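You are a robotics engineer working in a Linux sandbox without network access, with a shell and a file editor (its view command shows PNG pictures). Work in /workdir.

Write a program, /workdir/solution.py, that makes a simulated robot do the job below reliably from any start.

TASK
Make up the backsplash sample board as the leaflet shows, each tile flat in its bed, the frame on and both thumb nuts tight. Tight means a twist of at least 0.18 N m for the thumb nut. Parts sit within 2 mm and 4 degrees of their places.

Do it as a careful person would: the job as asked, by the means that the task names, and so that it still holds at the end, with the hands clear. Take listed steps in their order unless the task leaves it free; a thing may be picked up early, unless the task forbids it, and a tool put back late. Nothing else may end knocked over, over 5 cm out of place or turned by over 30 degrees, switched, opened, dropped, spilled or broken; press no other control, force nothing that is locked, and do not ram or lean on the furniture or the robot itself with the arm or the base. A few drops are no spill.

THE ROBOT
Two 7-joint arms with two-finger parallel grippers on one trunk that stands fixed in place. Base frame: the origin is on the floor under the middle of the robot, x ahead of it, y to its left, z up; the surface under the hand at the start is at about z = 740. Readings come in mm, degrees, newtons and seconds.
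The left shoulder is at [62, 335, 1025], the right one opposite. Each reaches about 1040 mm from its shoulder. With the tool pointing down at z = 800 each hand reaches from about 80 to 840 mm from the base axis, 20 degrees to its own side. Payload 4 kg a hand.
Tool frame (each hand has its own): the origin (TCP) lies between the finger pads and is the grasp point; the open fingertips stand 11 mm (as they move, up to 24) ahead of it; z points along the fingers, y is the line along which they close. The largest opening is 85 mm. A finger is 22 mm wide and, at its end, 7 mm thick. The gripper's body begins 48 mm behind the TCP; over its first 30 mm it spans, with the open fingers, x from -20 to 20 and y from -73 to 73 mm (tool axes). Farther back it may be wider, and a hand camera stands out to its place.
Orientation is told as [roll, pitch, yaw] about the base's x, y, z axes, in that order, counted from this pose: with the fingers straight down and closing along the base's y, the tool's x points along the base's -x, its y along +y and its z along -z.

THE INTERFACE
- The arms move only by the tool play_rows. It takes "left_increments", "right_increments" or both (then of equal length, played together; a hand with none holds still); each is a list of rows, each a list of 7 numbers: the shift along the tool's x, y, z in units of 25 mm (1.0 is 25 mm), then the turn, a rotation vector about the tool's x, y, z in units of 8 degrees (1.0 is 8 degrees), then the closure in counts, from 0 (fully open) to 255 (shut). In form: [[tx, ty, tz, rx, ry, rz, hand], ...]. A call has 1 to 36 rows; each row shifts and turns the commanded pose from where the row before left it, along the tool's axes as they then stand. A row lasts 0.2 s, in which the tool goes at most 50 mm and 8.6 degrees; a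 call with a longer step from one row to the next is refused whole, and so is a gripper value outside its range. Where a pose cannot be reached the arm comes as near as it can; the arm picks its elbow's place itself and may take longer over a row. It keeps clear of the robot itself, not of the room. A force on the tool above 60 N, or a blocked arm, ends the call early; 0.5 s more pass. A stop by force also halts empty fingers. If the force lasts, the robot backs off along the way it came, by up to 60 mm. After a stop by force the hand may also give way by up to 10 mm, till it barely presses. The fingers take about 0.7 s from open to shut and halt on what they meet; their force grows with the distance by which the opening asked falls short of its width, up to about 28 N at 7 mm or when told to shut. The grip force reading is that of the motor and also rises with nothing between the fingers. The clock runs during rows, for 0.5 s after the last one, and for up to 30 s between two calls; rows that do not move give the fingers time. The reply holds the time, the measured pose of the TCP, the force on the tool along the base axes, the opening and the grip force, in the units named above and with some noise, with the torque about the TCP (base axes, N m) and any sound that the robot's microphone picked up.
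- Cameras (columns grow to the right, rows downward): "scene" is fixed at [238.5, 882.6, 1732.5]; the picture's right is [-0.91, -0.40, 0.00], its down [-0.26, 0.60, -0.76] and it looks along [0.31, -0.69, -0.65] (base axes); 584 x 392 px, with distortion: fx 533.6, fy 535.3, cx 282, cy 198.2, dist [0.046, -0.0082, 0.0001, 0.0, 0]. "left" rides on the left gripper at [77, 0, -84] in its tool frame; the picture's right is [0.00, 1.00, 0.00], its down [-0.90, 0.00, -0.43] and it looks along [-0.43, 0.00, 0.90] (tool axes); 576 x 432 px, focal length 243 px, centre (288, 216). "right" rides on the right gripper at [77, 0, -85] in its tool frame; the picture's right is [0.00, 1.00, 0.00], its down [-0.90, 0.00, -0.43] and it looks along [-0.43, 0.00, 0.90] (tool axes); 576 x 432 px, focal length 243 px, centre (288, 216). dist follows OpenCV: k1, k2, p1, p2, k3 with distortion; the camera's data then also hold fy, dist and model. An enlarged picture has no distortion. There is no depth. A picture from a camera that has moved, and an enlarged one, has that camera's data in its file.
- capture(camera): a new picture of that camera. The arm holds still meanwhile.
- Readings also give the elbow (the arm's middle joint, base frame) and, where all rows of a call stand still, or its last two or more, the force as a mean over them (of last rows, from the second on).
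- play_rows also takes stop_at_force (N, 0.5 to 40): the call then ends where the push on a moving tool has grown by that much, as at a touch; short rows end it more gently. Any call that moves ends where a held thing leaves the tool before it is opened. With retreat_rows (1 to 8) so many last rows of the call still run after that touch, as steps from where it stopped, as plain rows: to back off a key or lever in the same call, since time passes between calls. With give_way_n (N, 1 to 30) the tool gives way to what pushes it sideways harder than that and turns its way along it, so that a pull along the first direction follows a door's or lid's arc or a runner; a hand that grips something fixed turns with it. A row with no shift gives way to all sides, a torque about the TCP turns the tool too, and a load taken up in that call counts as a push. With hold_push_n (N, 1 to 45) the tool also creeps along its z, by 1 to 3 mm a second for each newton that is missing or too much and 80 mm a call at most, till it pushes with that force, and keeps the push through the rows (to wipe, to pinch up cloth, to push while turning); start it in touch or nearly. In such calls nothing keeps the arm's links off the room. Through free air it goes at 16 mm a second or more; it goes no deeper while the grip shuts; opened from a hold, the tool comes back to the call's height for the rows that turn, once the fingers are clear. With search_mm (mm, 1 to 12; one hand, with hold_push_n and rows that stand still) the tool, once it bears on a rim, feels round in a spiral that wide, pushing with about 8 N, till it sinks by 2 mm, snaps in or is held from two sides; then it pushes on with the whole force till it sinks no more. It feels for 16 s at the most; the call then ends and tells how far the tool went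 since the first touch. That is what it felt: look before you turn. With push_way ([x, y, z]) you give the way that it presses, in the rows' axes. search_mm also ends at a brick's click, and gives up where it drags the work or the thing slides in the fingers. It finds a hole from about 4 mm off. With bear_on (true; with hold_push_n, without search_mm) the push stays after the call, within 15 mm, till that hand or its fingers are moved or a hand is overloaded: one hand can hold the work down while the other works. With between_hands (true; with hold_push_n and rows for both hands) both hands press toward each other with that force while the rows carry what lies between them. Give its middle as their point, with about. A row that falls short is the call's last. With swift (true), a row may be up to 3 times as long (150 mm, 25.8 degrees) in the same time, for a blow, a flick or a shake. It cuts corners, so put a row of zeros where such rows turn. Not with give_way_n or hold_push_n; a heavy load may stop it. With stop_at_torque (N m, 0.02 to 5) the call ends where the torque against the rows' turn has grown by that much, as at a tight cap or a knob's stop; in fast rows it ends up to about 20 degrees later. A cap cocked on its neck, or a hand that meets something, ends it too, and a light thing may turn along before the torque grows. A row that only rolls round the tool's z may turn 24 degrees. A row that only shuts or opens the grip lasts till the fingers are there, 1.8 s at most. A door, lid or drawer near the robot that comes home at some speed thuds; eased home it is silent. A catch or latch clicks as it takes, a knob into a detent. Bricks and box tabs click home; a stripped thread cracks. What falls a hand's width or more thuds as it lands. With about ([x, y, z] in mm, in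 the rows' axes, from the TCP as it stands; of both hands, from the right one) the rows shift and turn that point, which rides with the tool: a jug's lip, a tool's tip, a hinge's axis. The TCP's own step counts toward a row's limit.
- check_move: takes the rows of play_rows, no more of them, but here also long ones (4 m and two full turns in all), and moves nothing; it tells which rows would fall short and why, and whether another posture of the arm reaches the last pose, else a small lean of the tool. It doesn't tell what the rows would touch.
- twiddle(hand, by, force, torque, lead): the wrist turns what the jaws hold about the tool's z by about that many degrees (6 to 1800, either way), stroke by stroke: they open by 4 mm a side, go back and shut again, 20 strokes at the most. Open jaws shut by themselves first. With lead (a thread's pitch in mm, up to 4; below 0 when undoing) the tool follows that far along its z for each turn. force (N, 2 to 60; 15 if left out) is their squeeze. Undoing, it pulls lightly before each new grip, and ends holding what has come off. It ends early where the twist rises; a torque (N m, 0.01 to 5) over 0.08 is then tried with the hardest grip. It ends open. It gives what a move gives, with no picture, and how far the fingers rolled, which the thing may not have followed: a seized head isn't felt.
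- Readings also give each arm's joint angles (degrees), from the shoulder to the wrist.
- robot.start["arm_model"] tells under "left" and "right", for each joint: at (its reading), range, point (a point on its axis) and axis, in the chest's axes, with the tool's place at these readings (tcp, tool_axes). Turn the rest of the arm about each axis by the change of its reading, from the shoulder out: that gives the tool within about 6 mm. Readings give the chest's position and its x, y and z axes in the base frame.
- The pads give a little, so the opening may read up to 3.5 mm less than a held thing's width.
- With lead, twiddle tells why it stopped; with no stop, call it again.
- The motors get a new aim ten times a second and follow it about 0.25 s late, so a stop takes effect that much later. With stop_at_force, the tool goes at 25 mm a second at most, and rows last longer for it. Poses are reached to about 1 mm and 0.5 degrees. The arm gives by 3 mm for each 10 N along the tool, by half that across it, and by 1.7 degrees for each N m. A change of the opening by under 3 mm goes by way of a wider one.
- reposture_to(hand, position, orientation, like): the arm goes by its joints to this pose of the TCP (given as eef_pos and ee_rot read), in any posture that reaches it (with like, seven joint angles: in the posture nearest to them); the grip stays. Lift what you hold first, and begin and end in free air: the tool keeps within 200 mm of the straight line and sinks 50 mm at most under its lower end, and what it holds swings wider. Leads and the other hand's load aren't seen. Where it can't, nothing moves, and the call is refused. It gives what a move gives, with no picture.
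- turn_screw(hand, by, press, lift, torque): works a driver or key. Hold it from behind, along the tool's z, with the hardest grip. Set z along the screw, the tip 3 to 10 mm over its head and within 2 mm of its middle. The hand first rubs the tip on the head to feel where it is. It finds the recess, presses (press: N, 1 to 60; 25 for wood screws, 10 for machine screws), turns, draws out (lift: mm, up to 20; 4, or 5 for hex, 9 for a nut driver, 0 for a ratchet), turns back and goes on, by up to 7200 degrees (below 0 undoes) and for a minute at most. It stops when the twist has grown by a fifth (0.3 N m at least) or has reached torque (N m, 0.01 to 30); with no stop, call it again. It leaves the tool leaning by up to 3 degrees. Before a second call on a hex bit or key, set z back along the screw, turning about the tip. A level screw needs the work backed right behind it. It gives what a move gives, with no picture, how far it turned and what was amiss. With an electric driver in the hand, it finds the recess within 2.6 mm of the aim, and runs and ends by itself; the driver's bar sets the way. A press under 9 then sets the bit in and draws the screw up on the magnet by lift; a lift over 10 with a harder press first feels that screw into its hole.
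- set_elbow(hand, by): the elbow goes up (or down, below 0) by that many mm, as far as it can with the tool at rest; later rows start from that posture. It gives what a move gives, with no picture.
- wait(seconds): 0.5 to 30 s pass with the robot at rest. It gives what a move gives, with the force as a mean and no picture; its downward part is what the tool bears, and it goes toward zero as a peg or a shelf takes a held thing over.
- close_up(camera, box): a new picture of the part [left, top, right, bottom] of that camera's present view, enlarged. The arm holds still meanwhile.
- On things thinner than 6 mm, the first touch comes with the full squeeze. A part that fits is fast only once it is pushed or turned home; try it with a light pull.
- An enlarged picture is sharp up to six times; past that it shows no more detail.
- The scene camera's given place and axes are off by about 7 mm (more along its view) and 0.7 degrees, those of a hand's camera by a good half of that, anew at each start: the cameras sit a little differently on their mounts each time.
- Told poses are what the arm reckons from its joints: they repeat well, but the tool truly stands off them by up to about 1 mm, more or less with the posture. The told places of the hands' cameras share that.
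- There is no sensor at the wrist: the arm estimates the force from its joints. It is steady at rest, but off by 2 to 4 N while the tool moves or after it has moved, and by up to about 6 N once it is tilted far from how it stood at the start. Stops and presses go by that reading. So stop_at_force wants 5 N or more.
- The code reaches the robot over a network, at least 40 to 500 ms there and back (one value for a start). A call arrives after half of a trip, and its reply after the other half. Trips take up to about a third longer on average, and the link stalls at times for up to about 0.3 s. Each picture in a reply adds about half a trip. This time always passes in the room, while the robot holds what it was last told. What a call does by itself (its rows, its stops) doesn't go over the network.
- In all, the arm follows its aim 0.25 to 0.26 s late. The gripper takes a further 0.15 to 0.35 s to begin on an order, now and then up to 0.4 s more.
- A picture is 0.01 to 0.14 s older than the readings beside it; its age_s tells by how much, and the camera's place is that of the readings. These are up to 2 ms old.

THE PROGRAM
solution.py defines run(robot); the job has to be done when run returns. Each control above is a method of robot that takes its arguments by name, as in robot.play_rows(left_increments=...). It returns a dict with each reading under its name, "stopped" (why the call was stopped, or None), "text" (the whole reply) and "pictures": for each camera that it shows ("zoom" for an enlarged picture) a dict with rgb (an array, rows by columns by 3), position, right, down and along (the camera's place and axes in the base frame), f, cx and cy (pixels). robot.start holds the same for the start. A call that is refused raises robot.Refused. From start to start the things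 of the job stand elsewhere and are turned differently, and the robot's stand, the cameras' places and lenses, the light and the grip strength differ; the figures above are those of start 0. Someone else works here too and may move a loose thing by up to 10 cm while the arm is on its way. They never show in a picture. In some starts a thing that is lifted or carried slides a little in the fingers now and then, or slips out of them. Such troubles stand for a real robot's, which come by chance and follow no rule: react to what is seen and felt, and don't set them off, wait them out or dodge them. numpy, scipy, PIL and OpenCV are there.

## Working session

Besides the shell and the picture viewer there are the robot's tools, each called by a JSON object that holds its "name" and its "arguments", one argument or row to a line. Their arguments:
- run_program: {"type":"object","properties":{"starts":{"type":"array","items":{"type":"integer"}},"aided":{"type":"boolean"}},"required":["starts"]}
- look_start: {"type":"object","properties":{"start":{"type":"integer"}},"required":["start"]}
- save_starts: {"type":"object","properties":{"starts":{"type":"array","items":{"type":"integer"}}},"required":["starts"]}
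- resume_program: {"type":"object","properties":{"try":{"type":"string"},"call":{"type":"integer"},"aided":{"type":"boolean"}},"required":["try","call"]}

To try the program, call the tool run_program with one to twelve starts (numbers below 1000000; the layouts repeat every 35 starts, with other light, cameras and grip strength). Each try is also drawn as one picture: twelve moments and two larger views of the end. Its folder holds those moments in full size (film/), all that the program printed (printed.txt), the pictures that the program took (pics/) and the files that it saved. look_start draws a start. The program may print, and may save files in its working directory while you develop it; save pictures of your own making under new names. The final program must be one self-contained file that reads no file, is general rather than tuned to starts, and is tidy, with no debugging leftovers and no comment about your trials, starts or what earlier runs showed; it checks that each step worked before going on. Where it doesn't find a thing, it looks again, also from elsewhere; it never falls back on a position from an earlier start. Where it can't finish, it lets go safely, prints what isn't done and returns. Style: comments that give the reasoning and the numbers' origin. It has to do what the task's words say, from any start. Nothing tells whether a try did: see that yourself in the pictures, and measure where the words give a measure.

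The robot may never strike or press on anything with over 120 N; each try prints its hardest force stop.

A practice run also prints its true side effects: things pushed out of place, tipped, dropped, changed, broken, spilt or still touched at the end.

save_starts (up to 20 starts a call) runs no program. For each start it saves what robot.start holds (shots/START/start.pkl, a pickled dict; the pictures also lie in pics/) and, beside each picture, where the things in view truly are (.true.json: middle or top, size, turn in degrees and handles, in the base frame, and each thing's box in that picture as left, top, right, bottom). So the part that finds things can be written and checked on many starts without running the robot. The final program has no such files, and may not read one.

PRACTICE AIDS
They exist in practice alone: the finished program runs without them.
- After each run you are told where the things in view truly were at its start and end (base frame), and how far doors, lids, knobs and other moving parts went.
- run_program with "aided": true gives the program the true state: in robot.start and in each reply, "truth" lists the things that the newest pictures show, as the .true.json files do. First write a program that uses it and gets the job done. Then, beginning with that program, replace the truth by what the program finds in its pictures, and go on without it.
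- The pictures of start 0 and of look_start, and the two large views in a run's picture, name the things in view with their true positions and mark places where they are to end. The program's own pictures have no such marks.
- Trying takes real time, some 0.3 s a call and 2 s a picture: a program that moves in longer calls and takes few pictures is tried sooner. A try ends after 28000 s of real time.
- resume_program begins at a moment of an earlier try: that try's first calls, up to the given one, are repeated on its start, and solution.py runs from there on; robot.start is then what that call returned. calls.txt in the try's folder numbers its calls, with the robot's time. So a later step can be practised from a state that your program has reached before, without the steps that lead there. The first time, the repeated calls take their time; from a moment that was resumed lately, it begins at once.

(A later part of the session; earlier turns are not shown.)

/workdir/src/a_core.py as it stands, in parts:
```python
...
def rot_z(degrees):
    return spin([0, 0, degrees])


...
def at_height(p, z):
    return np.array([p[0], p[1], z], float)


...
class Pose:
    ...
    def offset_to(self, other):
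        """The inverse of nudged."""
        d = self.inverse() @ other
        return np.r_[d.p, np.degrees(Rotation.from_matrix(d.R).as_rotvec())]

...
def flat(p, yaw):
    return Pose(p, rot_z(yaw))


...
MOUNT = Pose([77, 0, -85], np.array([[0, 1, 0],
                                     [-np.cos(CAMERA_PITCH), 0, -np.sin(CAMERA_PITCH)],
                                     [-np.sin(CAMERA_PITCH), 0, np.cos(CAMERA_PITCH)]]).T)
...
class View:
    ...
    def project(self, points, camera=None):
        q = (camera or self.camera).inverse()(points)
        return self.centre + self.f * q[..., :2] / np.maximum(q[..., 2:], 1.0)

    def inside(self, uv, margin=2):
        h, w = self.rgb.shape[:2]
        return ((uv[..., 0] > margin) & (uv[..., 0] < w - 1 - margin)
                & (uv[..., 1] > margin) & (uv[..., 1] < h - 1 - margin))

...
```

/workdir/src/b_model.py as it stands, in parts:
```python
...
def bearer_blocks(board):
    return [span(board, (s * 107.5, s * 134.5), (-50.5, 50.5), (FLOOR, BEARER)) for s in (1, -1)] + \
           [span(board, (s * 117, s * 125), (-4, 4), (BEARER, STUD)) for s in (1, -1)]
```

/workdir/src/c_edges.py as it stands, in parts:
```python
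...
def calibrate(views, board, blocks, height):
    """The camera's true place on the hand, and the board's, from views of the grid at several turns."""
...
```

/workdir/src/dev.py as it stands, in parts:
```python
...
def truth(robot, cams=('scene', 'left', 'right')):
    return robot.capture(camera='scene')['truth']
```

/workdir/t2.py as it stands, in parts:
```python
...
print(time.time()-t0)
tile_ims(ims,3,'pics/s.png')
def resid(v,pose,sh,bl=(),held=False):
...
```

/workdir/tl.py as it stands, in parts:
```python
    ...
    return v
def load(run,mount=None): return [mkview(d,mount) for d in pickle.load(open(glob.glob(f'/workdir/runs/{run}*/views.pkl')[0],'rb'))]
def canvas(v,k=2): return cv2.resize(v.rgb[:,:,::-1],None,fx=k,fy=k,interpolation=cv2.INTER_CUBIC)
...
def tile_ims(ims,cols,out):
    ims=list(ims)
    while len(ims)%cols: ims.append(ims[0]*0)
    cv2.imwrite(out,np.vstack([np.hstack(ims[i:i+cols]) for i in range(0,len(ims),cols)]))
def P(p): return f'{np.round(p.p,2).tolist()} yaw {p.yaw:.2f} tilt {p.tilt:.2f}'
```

{"name": "run_program", "arguments": {
  "starts": [2,5,8,14,20,26,27,31,34,56],
  "aided": true
}}

```text
start 2: the program ran to its end; ended at 68 s after 34 calls; force stops 0; side effects: none; picture: runs/011_start2/film.png
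truly, at the start (base frame, mm): sample board middle [711.0, -123.0, 762.0], turned -84.0 degrees; travertine tile middle [665.0, -466.0, 745.0], turned 132.0 degrees; travertine tile middle [924.0, -345.0, 745.0], turned 152.0 degrees; medium slate strip middle [553.0, -550.0, 745.0], turned 179.0 degrees; short glass strip middle [574.0, -329.0, 745.0], turned 128.0 degrees; long glass strip middle [511.0, -430.0, 745.0], turned 90.0 degrees; short marble strip middle [716.0, -560.0, 745.0], turned 132.0 degrees; long glass strip middle [580.0, -450.0, 745.0], turned 86.0 degrees; medium glass strip middle [535.0, -222.0, 745.0], turned -157.0 degrees; travertine tile middle [793.0, -351.0, 745.0], turned -89.0 degrees; travertine tile middle [940.0, -488.0, 745.0], turned -159.0 degrees; sample frame middle [678.0, 170.0, 744.0], turned -3.0 degrees; thumb nut middle [729.0, 360.0, 747.0], turned 150.0 degrees; thumb nut middle [665.0, 321.0, 747.0], turned -10.0 degrees
truly, at the end (base frame, mm): sample board middle [711.0, -123.0, 762.0], turned -84.0 degrees; travertine tile middle [665.0, -466.0, 745.0], turned 132.0 degrees; travertine tile middle [924.0, -345.0, 745.0], turned 152.0 degrees; medium slate strip middle [553.0, -550.0, 745.0], turned 179.0 degrees; short glass strip middle [574.0, -329.0, 745.0], turned 128.0 degrees; long glass strip middle [511.0, -430.0, 745.0], turned 90.0 degrees; short marble strip middle [716.0, -560.0, 745.0], turned 132.0 degrees; long glass strip middle [580.0, -450.0, 745.0], turned 86.0 degrees; medium glass strip middle [535.0, -222.0, 745.0], turned -157.0 degrees; travertine tile middle [793.0, -351.0, 745.0], turned -89.0 degrees; travertine tile middle [940.0, -488.0, 745.0], turned -159.0 degrees; sample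 frame middle [730.0, 170.0, 744.0], turned -3.0 degrees; thumb nut middle [729.0, 360.0, 747.0], turned 150.0 degrees; thumb nut middle [665.0, 321.0, 747.0], turned -10.0 degrees; model end wall middle [610.0, -637.0, 780.0], turned 0.0 degrees; model partition middle [610.0, -679.0, 780.0], turned 0.0 degrees

start 5: the program ran to its end; ended at 77 s after 34 calls; force stops 0; side effects: none; picture: runs/011_start5/film.png
truly, at the start (base frame, mm): sample board middle [688.0, 28.0, 762.0], turned -1.0 degrees; travertine tile middle [652.0, -178.0, 745.0], turned -85.0 degrees; travertine tile middle [674.0, -356.0, 745.0], turned 82.0 degrees; medium slate strip middle [519.0, -393.0, 745.0], turned 52.0 degrees; short glass strip middle [595.0, -155.0, 745.0], turned -93.0 degrees; long glass strip middle [531.0, -240.0, 745.0], turned -98.0 degrees; short marble strip middle [842.0, -399.0, 745.0], turned 69.0 degrees; long glass strip middle [580.0, -252.0, 745.0], turned -95.0 degrees; medium glass strip middle [536.0, -157.0, 745.0], turned 13.0 degrees; travertine tile middle [830.0, -171.0, 745.0], turned -24.0 degrees; travertine tile middle [751.0, -332.0, 745.0], turned -90.0 degrees; sample frame middle [684.0, 285.0, 744.0], turned 11.0 degrees; thumb nut middle [679.0, 450.0, 747.0], turned -136.0 degrees; thumb nut middle [767.0, 465.0, 747.0], turned 130.0 degrees; model end wall middle [610.0, -487.0, 780.0], turned 0.0 degrees; model partition middle [610.0, -529.0, 780.0], turned 0.0 degrees
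truly, at the end (base frame, mm): sample board middle [688.0, 28.0, 762.0], turned -1.0 degrees; travertine tile middle [652.0, -178.0, 745.0], turned -85.0 degrees; travertine tile middle [674.0, -356.0, 745.0], turned 82.0 degrees; medium slate strip middle [519.0, -393.0, 745.0], turned 52.0 degrees; short glass strip middle [595.0, -155.0, 745.0], turned -93.0 degrees; long glass strip middle [531.0, -240.0, 745.0], turned -98.0 degrees; short marble strip middle [842.0, -399.0, 745.0], turned 69.0 degrees; long glass strip middle [580.0, -252.0, 745.0], turned -95.0 degrees; medium glass strip middle [536.0, -157.0, 745.0], turned 13.0 degrees; travertine tile middle [830.0, -171.0, 745.0], turned -24.0 degrees; travertine tile middle [751.0, -332.0, 745.0], turned -90.0 degrees; sample frame middle [684.0, 285.0, 744.0], turned 11.0 degrees; thumb nut middle [679.0, 450.0, 747.0], turned -136.0 degrees; thumb nut middle [767.0, 465.0, 747.0], turned 130.0 degrees; model partition middle [610.0, -529.0, 780.0], turned 0.0 degrees; model end wall middle [610.0, -487.0, 780.0], turned 0.0 degrees

start 8: the program ran to its end; ended at 71 s after 34 calls; force stops 0; side effects: none; picture: runs/011_start8/film.png
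truly, at the start (base frame, mm): sample board middle [723.0, 239.0, 762.0], turned 89.0 degrees; travertine tile middle [574.0, 162.0, 745.0], turned 83.0 degrees; travertine tile middle [659.0, -173.0, 745.0], turned -94.0 degrees; medium slate strip middle [569.0, -139.0, 745.0], turned 100.0 degrees; short glass strip middle [782.0, -224.0, 745.0], turned 170.0 degrees; long glass strip middle [533.0, -42.0, 745.0], turned -76.0 degrees; short marble strip middle [556.0, -218.0, 745.0], turned -72.0 degrees; long glass strip middle [595.0, -31.0, 745.0], turned -83.0 degrees; medium glass strip middle [834.0, 0.0, 745.0], turned -64.0 degrees; travertine tile middle [681.0, 29.0, 745.0], turned -96.0 degrees; travertine tile middle [774.0, -152.0, 745.0], turned 178.0 degrees; sample frame middle [683.0, 516.0, 744.0], turned 1.0 degrees; thumb nut middle [530.0, 293.0, 747.0], turned -25.0 degrees; thumb nut middle [531.0, 674.0, 747.0], turned 113.0 degrees; model end wall middle [610.0, -287.0, 780.0], turned 0.0 degrees; model partition middle [610.0, -329.0, 780.0], turned 0.0 degrees
truly, at the end (base frame, mm): sample board middle [723.0, 239.0, 762.0], turned 89.0 degrees; travertine tile middle [574.0, 162.0, 745.0], turned 83.0 degrees; travertine tile middle [659.0, -173.0, 745.0], turned -94.0 degrees; medium slate strip middle [569.0, -139.0, 745.0], turned 100.0 degrees; short glass strip middle [782.0, -224.0, 745.0], turned 170.0 degrees; long glass strip middle [533.0, -42.0, 745.0], turned -76.0 degrees; short marble strip middle [556.0, -218.0, 745.0], turned -72.0 degrees; long glass strip middle [595.0, -31.0, 745.0], turned -83.0 degrees; medium glass strip middle [834.0, 0.0, 745.0], turned -64.0 degrees; travertine tile middle [681.0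, 29.0, 745.0], turned -96.0 degrees; travertine tile middle [774.0, -152.0, 745.0], turned 178.0 degrees; sample frame middle [683.0, 516.0, 744.0], turned 1.0 degrees; thumb nut middle [530.0, 293.0, 747.0], turned -25.0 degrees; thumb nut middle [531.0, 674.0, 747.0], turned 113.0 degrees; model door wall middle [685.0, -413.0, 780.0], turned 0.0 degrees; model partition middle [610.0, -329.0, 780.0], turned 0.0 degrees

start 14: the program ran to its end; ended at 69 s after 34 calls; force stops 0; side effects: none; picture: runs/011_start14/film.png
truly, at the start (base frame, mm): sample board middle [646.0, 34.0, 762.0], turned -174.0 degrees; travertine tile middle [663.0, -152.0, 745.0], turned -101.0 degrees; travertine tile middle [592.0, -312.0, 745.0], turned 3.0 degrees; medium slate strip middle [682.0, -396.0, 745.0], turned 72.0 degrees; short glass strip middle [610.0, -406.0, 745.0], turned 98.0 degrees; long glass strip middle [534.0, -389.0, 745.0], turned 155.0 degrees; short marble strip middle [747.0, -316.0, 745.0], turned -119.0 degrees; long glass strip middle [591.0, -176.0, 745.0], turned -93.0 degrees; medium glass strip middle [534.0, -178.0, 745.0], turned -72.0 degrees; travertine tile middle [796.0, -156.0, 745.0], turned -81.0 degrees; travertine tile middle [854.0, -350.0, 745.0], turned -83.0 degrees; sample frame middle [698.0, 292.0, 744.0], turned -10.0 degrees; thumb nut middle [699.0, 459.0, 747.0], turned 148.0 degrees; thumb nut middle [624.0, 456.0, 747.0], turned -53.0 degrees; model end wall middle [610.0, -487.0, 780.0], turned 0.0 degrees; model partition middle [610.0, -529.0, 780.0], turned 0.0 degrees
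truly, at the end (base frame, mm): sample board middle [646.0, 34.0, 762.0], turned -174.0 degrees; travertine tile middle [663.0, -152.0, 745.0], turned -101.0 degrees; travertine tile middle [592.0, -312.0, 745.0], turned 3.0 degrees; medium slate strip middle [682.0, -396.0, 745.0], turned 72.0 degrees; short glass strip middle [610.0, -406.0, 745.0], turned 98.0 degrees; long glass strip middle [534.0, -389.0, 745.0], turned 155.0 degrees; short marble strip middle [747.0, -316.0, 745.0], turned -119.0 degrees; long glass strip middle [591.0, -176.0, 745.0], turned -93.0 degrees; medium glass strip middle [534.0, -178.0, 745.0], turned -72.0 degrees; travertine tile middle [796.0, -156.0, 745.0], turned -81.0 degrees; travertine tile middle [854.0, -350.0, 745.0], turned -83.0 degrees; sample frame middle [698.0, 292.0, 744.0], turned -10.0 degrees; thumb nut middle [699.0, 459.0, 747.0], turned 148.0 degrees; thumb nut middle [624.0, 456.0, 747.0], turned -53.0 degrees; model partition middle [610.0, -529.0, 780.0], turned 0.0 degrees; model end wall middle [610.0, -487.0, 780.0], turned 0.0 degrees

start 20: the program ran to its end; ended at 69 s after 34 calls; force stops 0; side effects: none; picture: runs/011_start20/film.png
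truly, at the start (base frame, mm): sample board middle [685.0, 119.0, 762.0], turned -90.0 degrees; travertine tile middle [894.0, -102.0, 745.0], turned -141.0 degrees; travertine tile middle [665.0, -225.0, 745.0], turned -92.0 degrees; medium slate strip middle [588.0, -291.0, 745.0], turned 43.0 degrees; short glass strip middle [532.0, 100.0, 745.0], turned -166.0 degrees; long glass strip middle [538.0, -174.0, 745.0], turned -87.0 degrees; short marble strip middle [526.0, -289.0, 745.0], turned 99.0 degrees; long glass strip middle [654.0, -99.0, 745.0], turned -144.0 degrees; medium glass strip middle [531.0, 5.0, 745.0], turned 41.0 degrees; travertine tile middle [758.0, -122.0, 745.0], turned -106.0 degrees; travertine tile middle [882.0, -282.0, 745.0], turned 138.0 degrees; sample frame middle [645.0, 423.0, 744.0], turned 1.0 degrees; thumb nut middle [534.0, 248.0, 747.0], turned 140.0 degrees; thumb nut middle [545.0, 570.0, 747.0], turned -163.0 degrees; model end wall middle [610.0, -387.0, 780.0], turned 0.0 degrees; model partition middle [610.0, -429.0, 780.0], turned 0.0 degrees
truly, at the end (base frame, mm): sample board middle [685.0, 119.0, 762.0], turned -90.0 degrees; travertine tile middle [894.0, -102.0, 745.0], turned -141.0 degrees; travertine tile middle [665.0, -225.0, 745.0], turned -92.0 degrees; medium slate strip middle [588.0, -291.0, 745.0], turned 43.0 degrees; short glass strip middle [532.0, 100.0, 745.0], turned -166.0 degrees; long glass strip middle [538.0, -174.0, 745.0], turned -87.0 degrees; short marble strip middle [526.0, -289.0, 745.0], turned 99.0 degrees; long glass strip middle [654.0, -99.0, 745.0], turned -144.0 degrees; medium glass strip middle [531.0, 5.0, 745.0], turned 41.0 degrees; travertine tile middle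 [758.0, -122.0, 745.0], turned -106.0 degrees; sample frame middle [645.0, 423.0, 744.0], turned 1.0 degrees; thumb nut middle [534.0, 248.0, 747.0], turned 140.0 degrees; thumb nut middle [545.0, 570.0, 747.0], turned -163.0 degrees; model partition middle [610.0, -429.0, 780.0], turned 0.0 degrees; model end wall middle [610.0, -387.0, 780.0], turned 0.0 degrees; model door wall middle [685.0, -513.0, 780.0], turned 0.0 degrees

start 26: the program ran to its end; ended at 66 s after 34 calls; force stops 0; side effects: none; picture: runs/011_start26/film.png
truly, at the start (base frame, mm): sample board middle [658.0, -178.0, 762.0], turned 91.0 degrees; travertine tile middle [713.0, -403.0, 745.0], turned -88.0 degrees; travertine tile middle [745.0, -543.0, 745.0], turned -77.0 degrees; medium slate strip middle [651.0, -555.0, 745.0], turned -106.0 degrees; short glass strip middle [901.0, -595.0, 745.0], turned 148.0 degrees; long glass strip middle [573.0, -499.0, 745.0], turned -89.0 degrees; short marble strip middle [592.0, -618.0, 745.0], turned -56.0 degrees; long glass strip middle [641.0, -439.0, 745.0], turned -72.0 degrees; medium glass strip middle [573.0, -370.0, 745.0], turned -121.0 degrees; travertine tile middle [844.0, -350.0, 745.0], turned 51.0 degrees; travertine tile middle [920.0, -519.0, 745.0], turned 162.0 degrees; sample frame middle [717.0, 80.0, 744.0], turned 0.0 degrees; thumb nut middle [739.0, 238.0, 747.0], turned -20.0 degrees; thumb nut middle [656.0, 259.0, 747.0], turned 66.0 degrees; model end wall middle [660.0, -687.0, 780.0], turned 0.0 degrees
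truly, at the end (base frame, mm): sample board middle [658.0, -178.0, 762.0], turned 91.0 degrees; travertine tile middle [713.0, -403.0, 745.0], turned -88.0 degrees; travertine tile middle [745.0, -543.0, 745.0], turned -77.0 degrees; medium slate strip middle [651.0, -555.0, 745.0], turned -106.0 degrees; short glass strip middle [901.0, -595.0, 745.0], turned 148.0 degrees; long glass strip middle [573.0, -499.0, 745.0], turned -89.0 degrees; short marble strip middle [592.0, -618.0, 745.0], turned -56.0 degrees; long glass strip middle [641.0, -439.0, 745.0], turned -72.0 degrees; medium glass strip middle [573.0, -370.0, 745.0], turned -121.0 degrees; travertine tile middle [844.0, -350.0, 745.0], turned 51.0 degrees; travertine tile middle [920.0, -519.0, 745.0], turned 162.0 degrees; sample frame middle [717.0, 80.0, 744.0], turned 0.0 degrees; thumb nut middle [739.0, 238.0, 747.0], turned -20.0 degrees; thumb nut middle [656.0, 259.0, 747.0], turned 66.0 degrees; model end wall middle [660.0, -687.0, 780.0], turned 0.0 degrees; model partition middle [660.0, -729.0, 780.0], turned 0.0 degrees

start 27: the program ran to its end; ended at 68 s after 34 calls; force stops 0; side effects: none; picture: runs/011_start27/film.png
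truly, at the start (base frame, mm): sample board middle [670.0, 138.0, 762.0], turned 175.0 degrees; travertine tile middle [661.0, -77.0, 745.0], turned -75.0 degrees; travertine tile middle [849.0, -123.0, 745.0], turned 108.0 degrees; medium slate strip middle [538.0, -26.0, 745.0], turned -71.0 degrees; short glass strip middle [839.0, -29.0, 745.0], turned -132.0 degrees; long glass strip middle [528.0, -136.0, 745.0], turned -97.0 degrees; short marble strip middle [637.0, -255.0, 745.0], turned -125.0 degrees; long glass strip middle [584.0, -148.0, 745.0], turned -103.0 degrees; medium glass strip middle [593.0, -37.0, 745.0], turned -92.0 degrees; travertine tile middle [745.0, -94.0, 745.0], turned -98.0 degrees; travertine tile middle [723.0, -277.0, 745.0], turned -106.0 degrees; sample frame middle [670.0, 412.0, 744.0], turned 1.0 degrees; thumb nut middle [683.0, 282.0, 747.0], turned -147.0 degrees; thumb nut middle [577.0, 550.0, 747.0], turned -11.0 degrees; model end wall middle [610.0, -387.0, 780.0], turned 0.0 degrees; model partition middle [610.0, -429.0, 780.0], turned 0.0 degrees
truly, at the end (base frame, mm): sample board middle [670.0, 138.0, 762.0], turned 175.0 degrees; travertine tile middle [661.0, -77.0, 745.0], turned -75.0 degrees; travertine tile middle [849.0, -123.0, 745.0], turned 108.0 degrees; medium slate strip middle [538.0, -26.0, 745.0], turned -71.0 degrees; short glass strip middle [839.0, -29.0, 745.0], turned -132.0 degrees; long glass strip middle [528.0, -136.0, 745.0], turned -97.0 degrees; short marble strip middle [637.0, -255.0, 745.0], turned -125.0 degrees; long glass strip middle [584.0, -148.0, 745.0], turned -103.0 degrees; medium glass strip middle [593.0, -37.0, 745.0], turned -92.0 degrees; travertine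 tile middle [745.0, -94.0, 745.0], turned -98.0 degrees; travertine tile middle [723.0, -277.0, 745.0], turned -106.0 degrees; sample frame middle [670.0, 412.0, 744.0], turned 1.0 degrees; thumb nut middle [683.0, 282.0, 747.0], turned -147.0 degrees; thumb nut middle [577.0, 550.0, 747.0], turned -11.0 degrees; model partition middle [610.0, -429.0, 780.0], turned 0.0 degrees; model end wall middle [610.0, -387.0, 780.0], turned 0.0 degrees

start 31: the program ran to its end; ended at 69 s after 34 calls; force stops 0; side effects: none; picture: runs/011_start31/film.png
truly, at the start (base frame, mm): sample board middle [722.0, 126.0, 762.0], turned -87.0 degrees; travertine tile middle [676.0, -93.0, 745.0], turned -85.0 degrees; travertine tile middle [645.0, -272.0, 745.0], turned -82.0 degrees; medium slate strip middle [588.0, -56.0, 745.0], turned -11.0 degrees; short glass strip middle [571.0, 192.0, 745.0], turned 37.0 degrees; long glass strip middle [532.0, -172.0, 745.0], turned -80.0 degrees; short marble strip middle [574.0, -304.0, 745.0], turned 173.0 degrees; long glass strip middle [613.0, -186.0, 745.0], turned -2.0 degrees; medium glass strip middle [527.0, 59.0, 745.0], turned 147.0 degrees; travertine tile middle [776.0, -110.0, 745.0], turned -145.0 degrees; travertine tile middle [862.0, -253.0, 745.0], turned -22.0 degrees; sample frame middle [776.0, 426.0, 744.0], turned 3.0 degrees; thumb nut middle [528.0, 246.0, 747.0], turned -176.0 degrees; thumb nut middle [803.0, 578.0, 747.0], turned 160.0 degrees; model end wall middle [610.0, -387.0, 780.0], turned 0.0 degrees; model partition middle [610.0, -429.0, 780.0], turned 0.0 degrees
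truly, at the end (base frame, mm): sample board middle [722.0, 126.0, 762.0], turned -87.0 degrees; travertine tile middle [676.0, -93.0, 745.0], turned -85.0 degrees; travertine tile middle [645.0, -272.0, 745.0], turned -82.0 degrees; medium slate strip middle [588.0, -56.0, 745.0], turned -11.0 degrees; short glass strip middle [571.0, 192.0, 745.0], turned 37.0 degrees; long glass strip middle [532.0, -172.0, 745.0], turned -80.0 degrees; short marble strip middle [574.0, -304.0, 745.0], turned 173.0 degrees; long glass strip middle [613.0, -186.0, 745.0], turned -2.0 degrees; medium glass strip middle [527.0, 59.0, 745.0], turned 147.0 degrees; travertine tile middle [776.0, -110.0, 745.0], turned -145.0 degrees; travertine tile middle [862.0, -253.0, 745.0], turned -22.0 degrees; sample frame middle [776.0, 426.0, 744.0], turned 3.0 degrees; thumb nut middle [528.0, 246.0, 747.0], turned -176.0 degrees; thumb nut middle [803.0, 578.0, 747.0], turned 160.0 degrees; model partition middle [610.0, -429.0, 780.0], turned 0.0 degrees; model end wall middle [610.0, -387.0, 780.0], turned 0.0 degrees

start 34: the program ran to its end; ended at 70 s after 34 calls; force stops 0; side effects: none; picture: runs/011_start34/film.png
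truly, at the start (base frame, mm): sample board middle [740.0, -160.0, 762.0], turned -84.0 degrees; travertine tile middle [837.0, -606.0, 745.0], turned 179.0 degrees; travertine tile middle [709.0, -515.0, 745.0], turned -101.0 degrees; medium slate strip middle [599.0, -541.0, 745.0], turned 17.0 degrees; short glass strip middle [591.0, -257.0, 745.0], turned 7.0 degrees; long glass strip middle [587.0, -453.0, 745.0], turned -85.0 degrees; short marble strip middle [607.0, -606.0, 745.0], turned 53.0 degrees; long glass strip middle [700.0, -393.0, 745.0], turned -57.0 degrees; medium glass strip middle [581.0, -137.0, 745.0], turned 0.0 degrees; travertine tile middle [879.0, -410.0, 745.0], turned 10.0 degrees; travertine tile middle [867.0, -517.0, 745.0], turned 11.0 degrees; sample frame middle [721.0, 124.0, 744.0], turned 7.0 degrees; thumb nut middle [766.0, 275.0, 747.0], turned 162.0 degrees; thumb nut middle [605.0, 277.0, 747.0], turned 164.0 degrees; model end wall middle [660.0, -687.0, 780.0], turned 0.0 degrees; model partition middle [660.0, -729.0, 780.0], turned 0.0 degrees
truly, at the end (base frame, mm): sample board middle [740.0, -160.0, 762.0], turned -84.0 degrees; travertine tile middle [837.0, -606.0, 745.0], turned 179.0 degrees; travertine tile middle [709.0, -515.0, 745.0], turned -101.0 degrees; medium slate strip middle [599.0, -541.0, 745.0], turned 17.0 degrees; short glass strip middle [591.0, -257.0, 745.0], turned 7.0 degrees; long glass strip middle [587.0, -453.0, 745.0], turned -85.0 degrees; short marble strip middle [607.0, -606.0, 745.0], turned 53.0 degrees; long glass strip middle [700.0, -393.0, 745.0], turned -57.0 degrees; medium glass strip middle [581.0, -137.0, 745.0], turned 0.0 degrees; travertine tile middle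 [879.0, -410.0, 745.0], turned 10.0 degrees; travertine tile middle [867.0, -517.0, 745.0], turned 11.0 degrees; sample frame middle [721.0, 124.0, 744.0], turned 7.0 degrees; thumb nut middle [766.0, 275.0, 747.0], turned 162.0 degrees; thumb nut middle [605.0, 277.0, 747.0], turned 164.0 degrees; model end wall middle [660.0, -687.0, 780.0], turned 0.0 degrees; model partition middle [660.0, -729.0, 780.0], turned 0.0 degrees

start 56: the program ran to its end; ended at 64 s after 34 calls; force stops 0; side effects: none; picture: runs/011_start56/film.png
truly, at the start (base frame, mm): sample board middle [667.0, -112.0, 762.0], turned 12.0 degrees; travertine tile middle [562.0, -532.0, 745.0], turned -149.0 degrees; travertine tile middle [831.0, -502.0, 745.0], turned -58.0 degrees; medium slate strip middle [916.0, -372.0, 745.0], turned -9.0 degrees; short glass strip middle [594.0, -299.0, 745.0], turned -89.0 degrees; long glass strip middle [501.0, -319.0, 745.0], turned -92.0 degrees; short marble strip middle [521.0, -431.0, 745.0], turned 24.0 degrees; long glass strip middle [612.0, -429.0, 745.0], turned 44.0 degrees; medium glass strip middle [547.0, -339.0, 745.0], turned -88.0 degrees; travertine tile middle [733.0, -311.0, 745.0], turned 152.0 degrees; travertine tile middle [719.0, -489.0, 745.0], turned -63.0 degrees; sample frame middle [677.0, 182.0, 744.0], turned -5.0 degrees; thumb nut middle [610.0, 326.0, 747.0], turned 88.0 degrees; thumb nut middle [822.0, 331.0, 747.0], turned -178.0 degrees; model end wall middle [610.0, -637.0, 780.0], turned 0.0 degrees; model partition middle [610.0, -679.0, 780.0], turned 0.0 degrees
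truly, at the end (base frame, mm): sample board middle [667.0, -112.0, 762.0], turned 12.0 degrees; travertine tile middle [562.0, -532.0, 745.0], turned -149.0 degrees; travertine tile middle [831.0, -502.0, 745.0], turned -58.0 degrees; short glass strip middle [594.0, -299.0, 745.0], turned -89.0 degrees; long glass strip middle [501.0, -319.0, 745.0], turned -92.0 degrees; short marble strip middle [521.0, -431.0, 745.0], turned 24.0 degrees; long glass strip middle [612.0, -429.0, 745.0], turned 44.0 degrees; medium glass strip middle [547.0, -339.0, 745.0], turned -88.0 degrees; travertine tile middle [733.0, -311.0, 745.0], turned 152.0 degrees; travertine tile middle [719.0, -489.0, 745.0], turned -63.0 degrees; sample frame middle [677.0, 182.0, 744.0], turned -5.0 degrees; thumb nut middle [610.0, 326.0, 747.0], turned 88.0 degrees; thumb nut middle [822.0, 331.0, 747.0], turned -178.0 degrees; model end wall middle [610.0, -637.0, 780.0], turned 0.0 degrees; model partition middle [610.0, -679.0, 780.0], turned 0.0 degrees; model window wall middle [685.0, -721.0, 780.0], turned 0.0 degrees
```

```bash
cd /workdir; cat runs/011_start8/log.txt; grep -h wait runs/011*/printed.txt
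```

```text
[-2.330e+01  2.640e+01 -9.000e-01  7.130e+01  1.000e-01  8.240e+01
  1.124e+02] 3.6
[-21.9  26.2   1.3  71.6  -0.7  82.2 -66.9] 14.8
[-27.3  43.3  -3.   36.9  -5.1  83.7 115.3] [ 690.   596.3 1090.1]
[  7.3  32.5   0.5  56.8   2.   73.2 -97.4] [ 690.5 -261.9 1089. ]
[-24.9  41.2  -1.2  41.   -6.4  81.6 -65.9] [ 690.3 -573.  1089.9]
[ 0.2 31.8 -2.8 58.1  2.9 72.5 87.1] [ 689.3  316.  1088.3]
[29.  46.4  0.5 31.3  8.4 87.  62. ] [ 689.    36.  1086.3]
[ 6.  51.8 -4.2 50.4  3.2 77.7 81.1] [692.  243.7 910.2]
[ 13.4  51.8  15.2  50.9 -12.3  78.4  -1. ] [692.  243.2 910. ]
[ 25.3  43.3  36.8  66.4 -25.1  77.5 -80.9] [632.2 251.8 950.2]
[  40.    51.6   -1.4   51.     1.3   77.5 -131.1] [543.3  83.8 908.8]
[ 32.9  53.3 -20.5  50.3  16.7  78.8 -48.7] [543.4  83.8 908.8]
[ 21.7  46.5 -41.4  64.5  29.5  78.6  30.9] [497.7  44.  950. ]
```

```bash
cd /workdir; cat > t3.py <<'E'
from tl import *
ims=[]
for s in (2,5,8,14,20,26,27,31,34,56):
    V=[v for v in load(f'011_start{s}/'[:-1]) if v.tag=='survey']
    X,Y=np.meshgrid(np.arange(1020,420,-2.),np.arange(800,-760,-2.),indexing='ij');G=np.stack([X,Y,X*0+750],-1)
    out=np.zeros(X.shape+(3,),np.uint8);best=np.full(X.shape,1e9)
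    for v in V:
        uv=v.project(G).astype(np.float32);c=np.abs(Y-v.camera.p[1]-70)+1e9*~v.inside(uv)
        m=c<best;out[m]=cv2.remap(v.rgb,uv,None,cv2.INTER_AREA)[m][:,::-1];best=np.minimum(best,c)
    cv2.putText(out,str(s),(3,14),0,.5,(0,255,255));ims.append(out)
    print(s,V[0].rgb.shape,round(V[0].f))
tile_ims(ims,2,'pics/s.png')
E
sed -i 's#runs/{run}\*/views#runs/{run}/views#' tl.py; python3 t3.py
```

```text
2 (432, 576, 3) 347
5 (432, 576, 3) 346
8 (432, 576, 3) 346
14 (432, 576, 3) 347
20 (432, 576, 3) 346
26 (432, 576, 3) 348
27 (432, 576, 3) 347
31 (432, 576, 3) 347
34 (432, 576, 3) 347
56 (432, 576, 3) 348
```

View /workdir/pics/s.png

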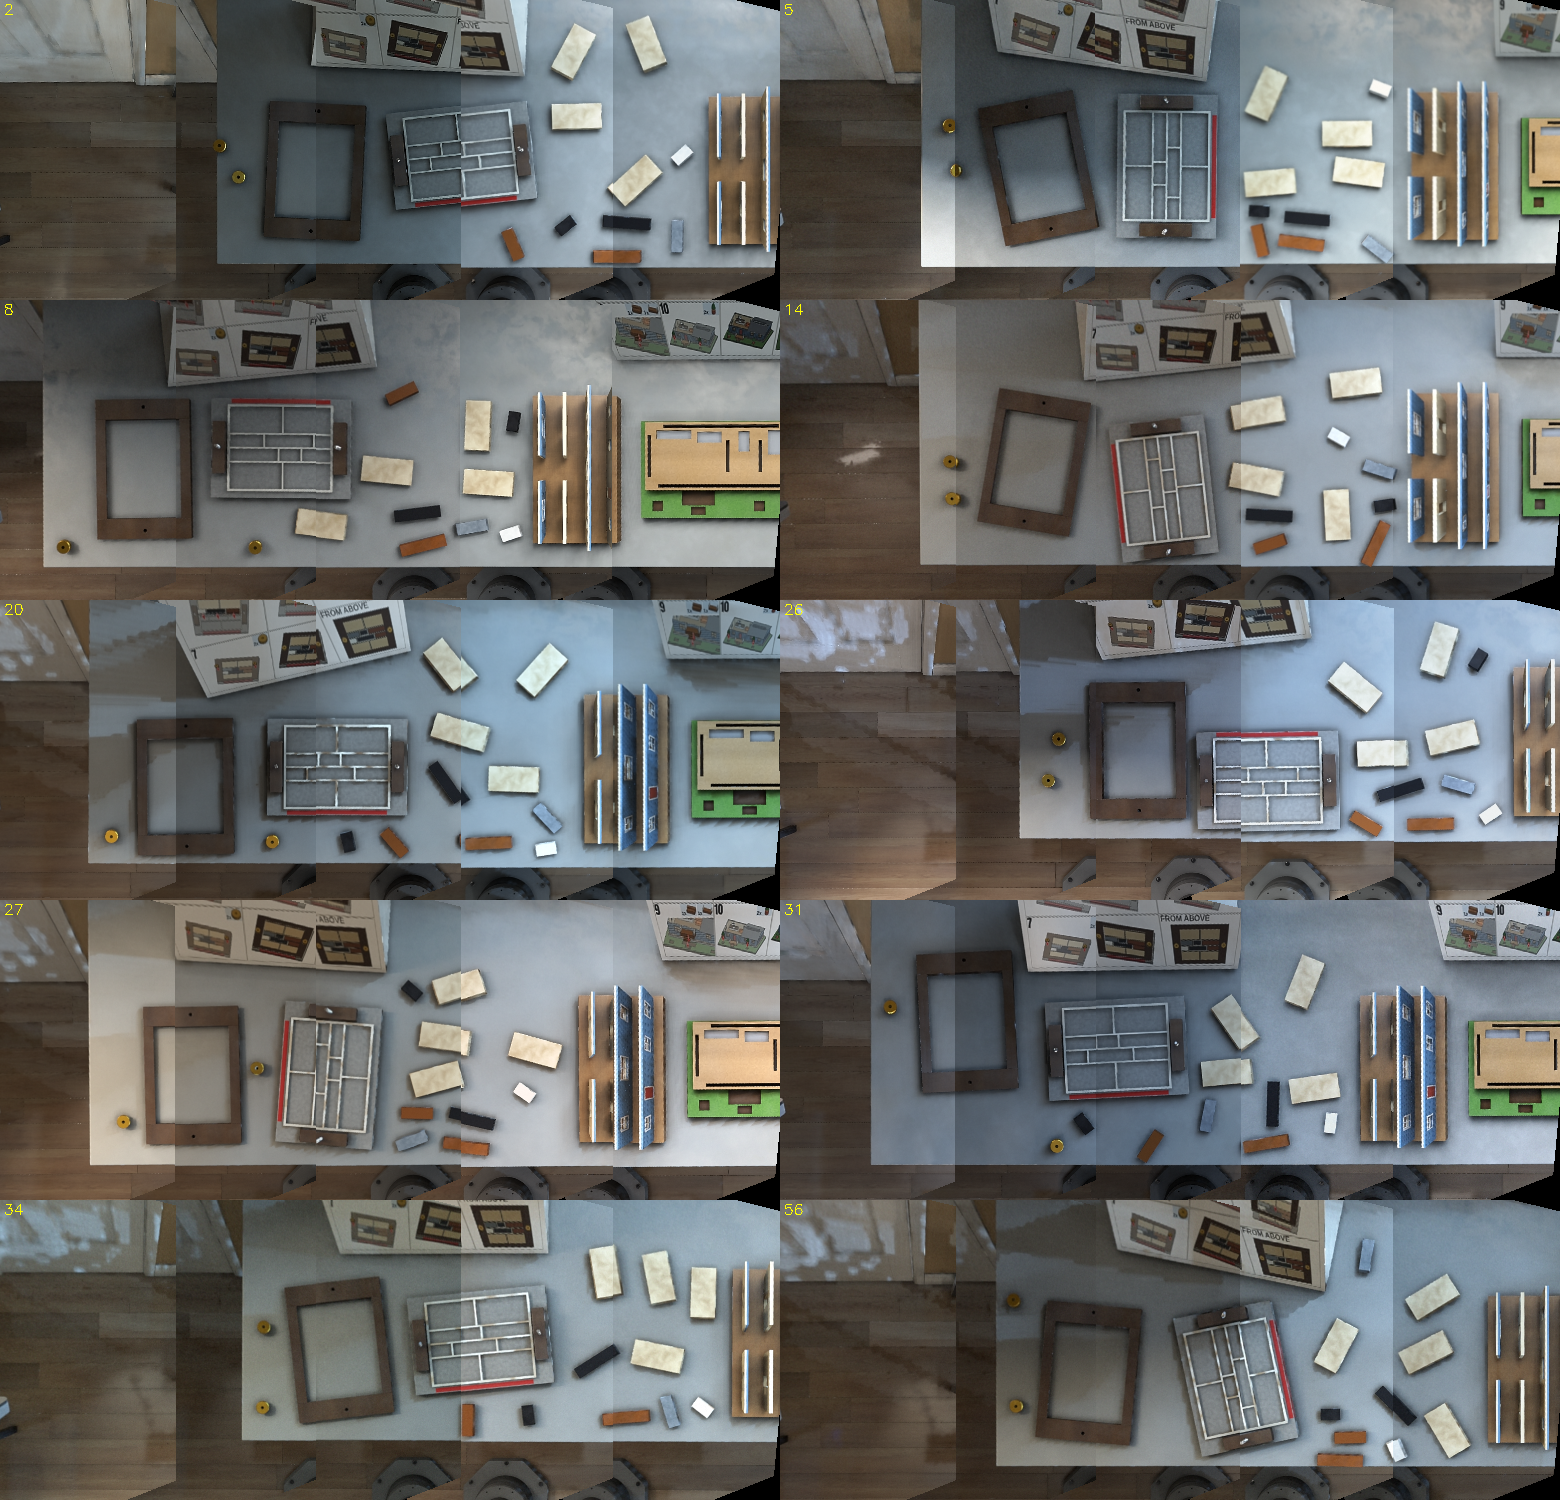

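```bash
cd /workdir
cat > t3.py <<'E'
from tl import *
ims=[]
for s in (5,8,26):
    V=load(f'011_start{s}')
    T=pickle.load(open(f'runs/011_start{s}/truth.pkl','rb'));t=T[0];B=flat([*t['centre'][:2],740],t['yaw'])
    m,B2,e=calibrate([v for v in V if v.tag=='cal' and v.d['hand']=='left'],B,bearer_blocks(B),740);print(np.round(MOUNT.offset_to(m),2),P(B),P(B2),e)
    m2,B2,e=calibrate([v for v in V if v.tag=='cal' and v.d['hand']=='right'],B,bearer_blocks(B),740);print(np.round(MOUNT.offset_to(m2),2),P(B2),e)
    V=load(f'011_start{s}',m)
    for tag,z,k,size in(('frame',749,1.5,500),('hole',749,10,500),('nut',754,10,500)):
        v=[v for v in V if v.tag==tag][0];c=v.d['at'];R=rot_z(v.d.get('yaw',0))
        X,Y=np.meshgrid((np.arange(size)-size/2)/k,-(np.arange(400)-200)/k);G=np.stack([X,Y,X*0],-1)@R.T+at_height(c,z)
        ims.append(cv2.remap(v.rgb,v.project(G).astype(np.float32),None,cv2.INTER_CUBIC)[:,:,::-1].copy())
        if tag!='nut': ims[-1]=np.clip(255*(ims[-1]/255)**.6,0,255).astype(np.uint8)
tile_ims(ims,3,'pics/s.png')
E
python3 t3.py
```

```text
[ 5.700e-01 -6.700e-01  1.022e+01  1.400e-01  1.000e-01 -1.000e-02] [688.0, 28.0, 740.0] yaw -1.00 tilt 0.00 [688.55, 27.72, 740.0] yaw -0.66 tilt 0.00 0.2087699006226711
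[ 3.62  2.07  2.19  0.27 -0.1   0.18] [687.93, 27.34, 740.0] yaw -0.85 tilt 0.00 0.34117386855476994
[ 2.67 -0.59  9.    0.3  -0.22 -0.5 ] [723.0, 239.0, 740.0] yaw 89.00 tilt 0.00 [722.93, 238.09, 740.0] yaw 89.88 tilt 0.00 0.23995294102298015
[-3.37 -2.98  1.03 -0.36  0.01  0.  ] [723.54, 240.08, 740.0] yaw 89.61 tilt 0.00 0.1105259534503277
[ 0.57 -1.83 -6.66  0.26  0.22 -0.44] [658.0, -178.0, 740.0] yaw 91.00 tilt 0.00 [659.15, -176.99, 740.0] yaw 91.37 tilt 0.00 0.17584088492133665
[ 3.32 -0.66  5.75  0.54 -0.52  0.58] [659.04, -178.41, 740.0] yaw 90.28 tilt 0.00 0.28078424873374225
```

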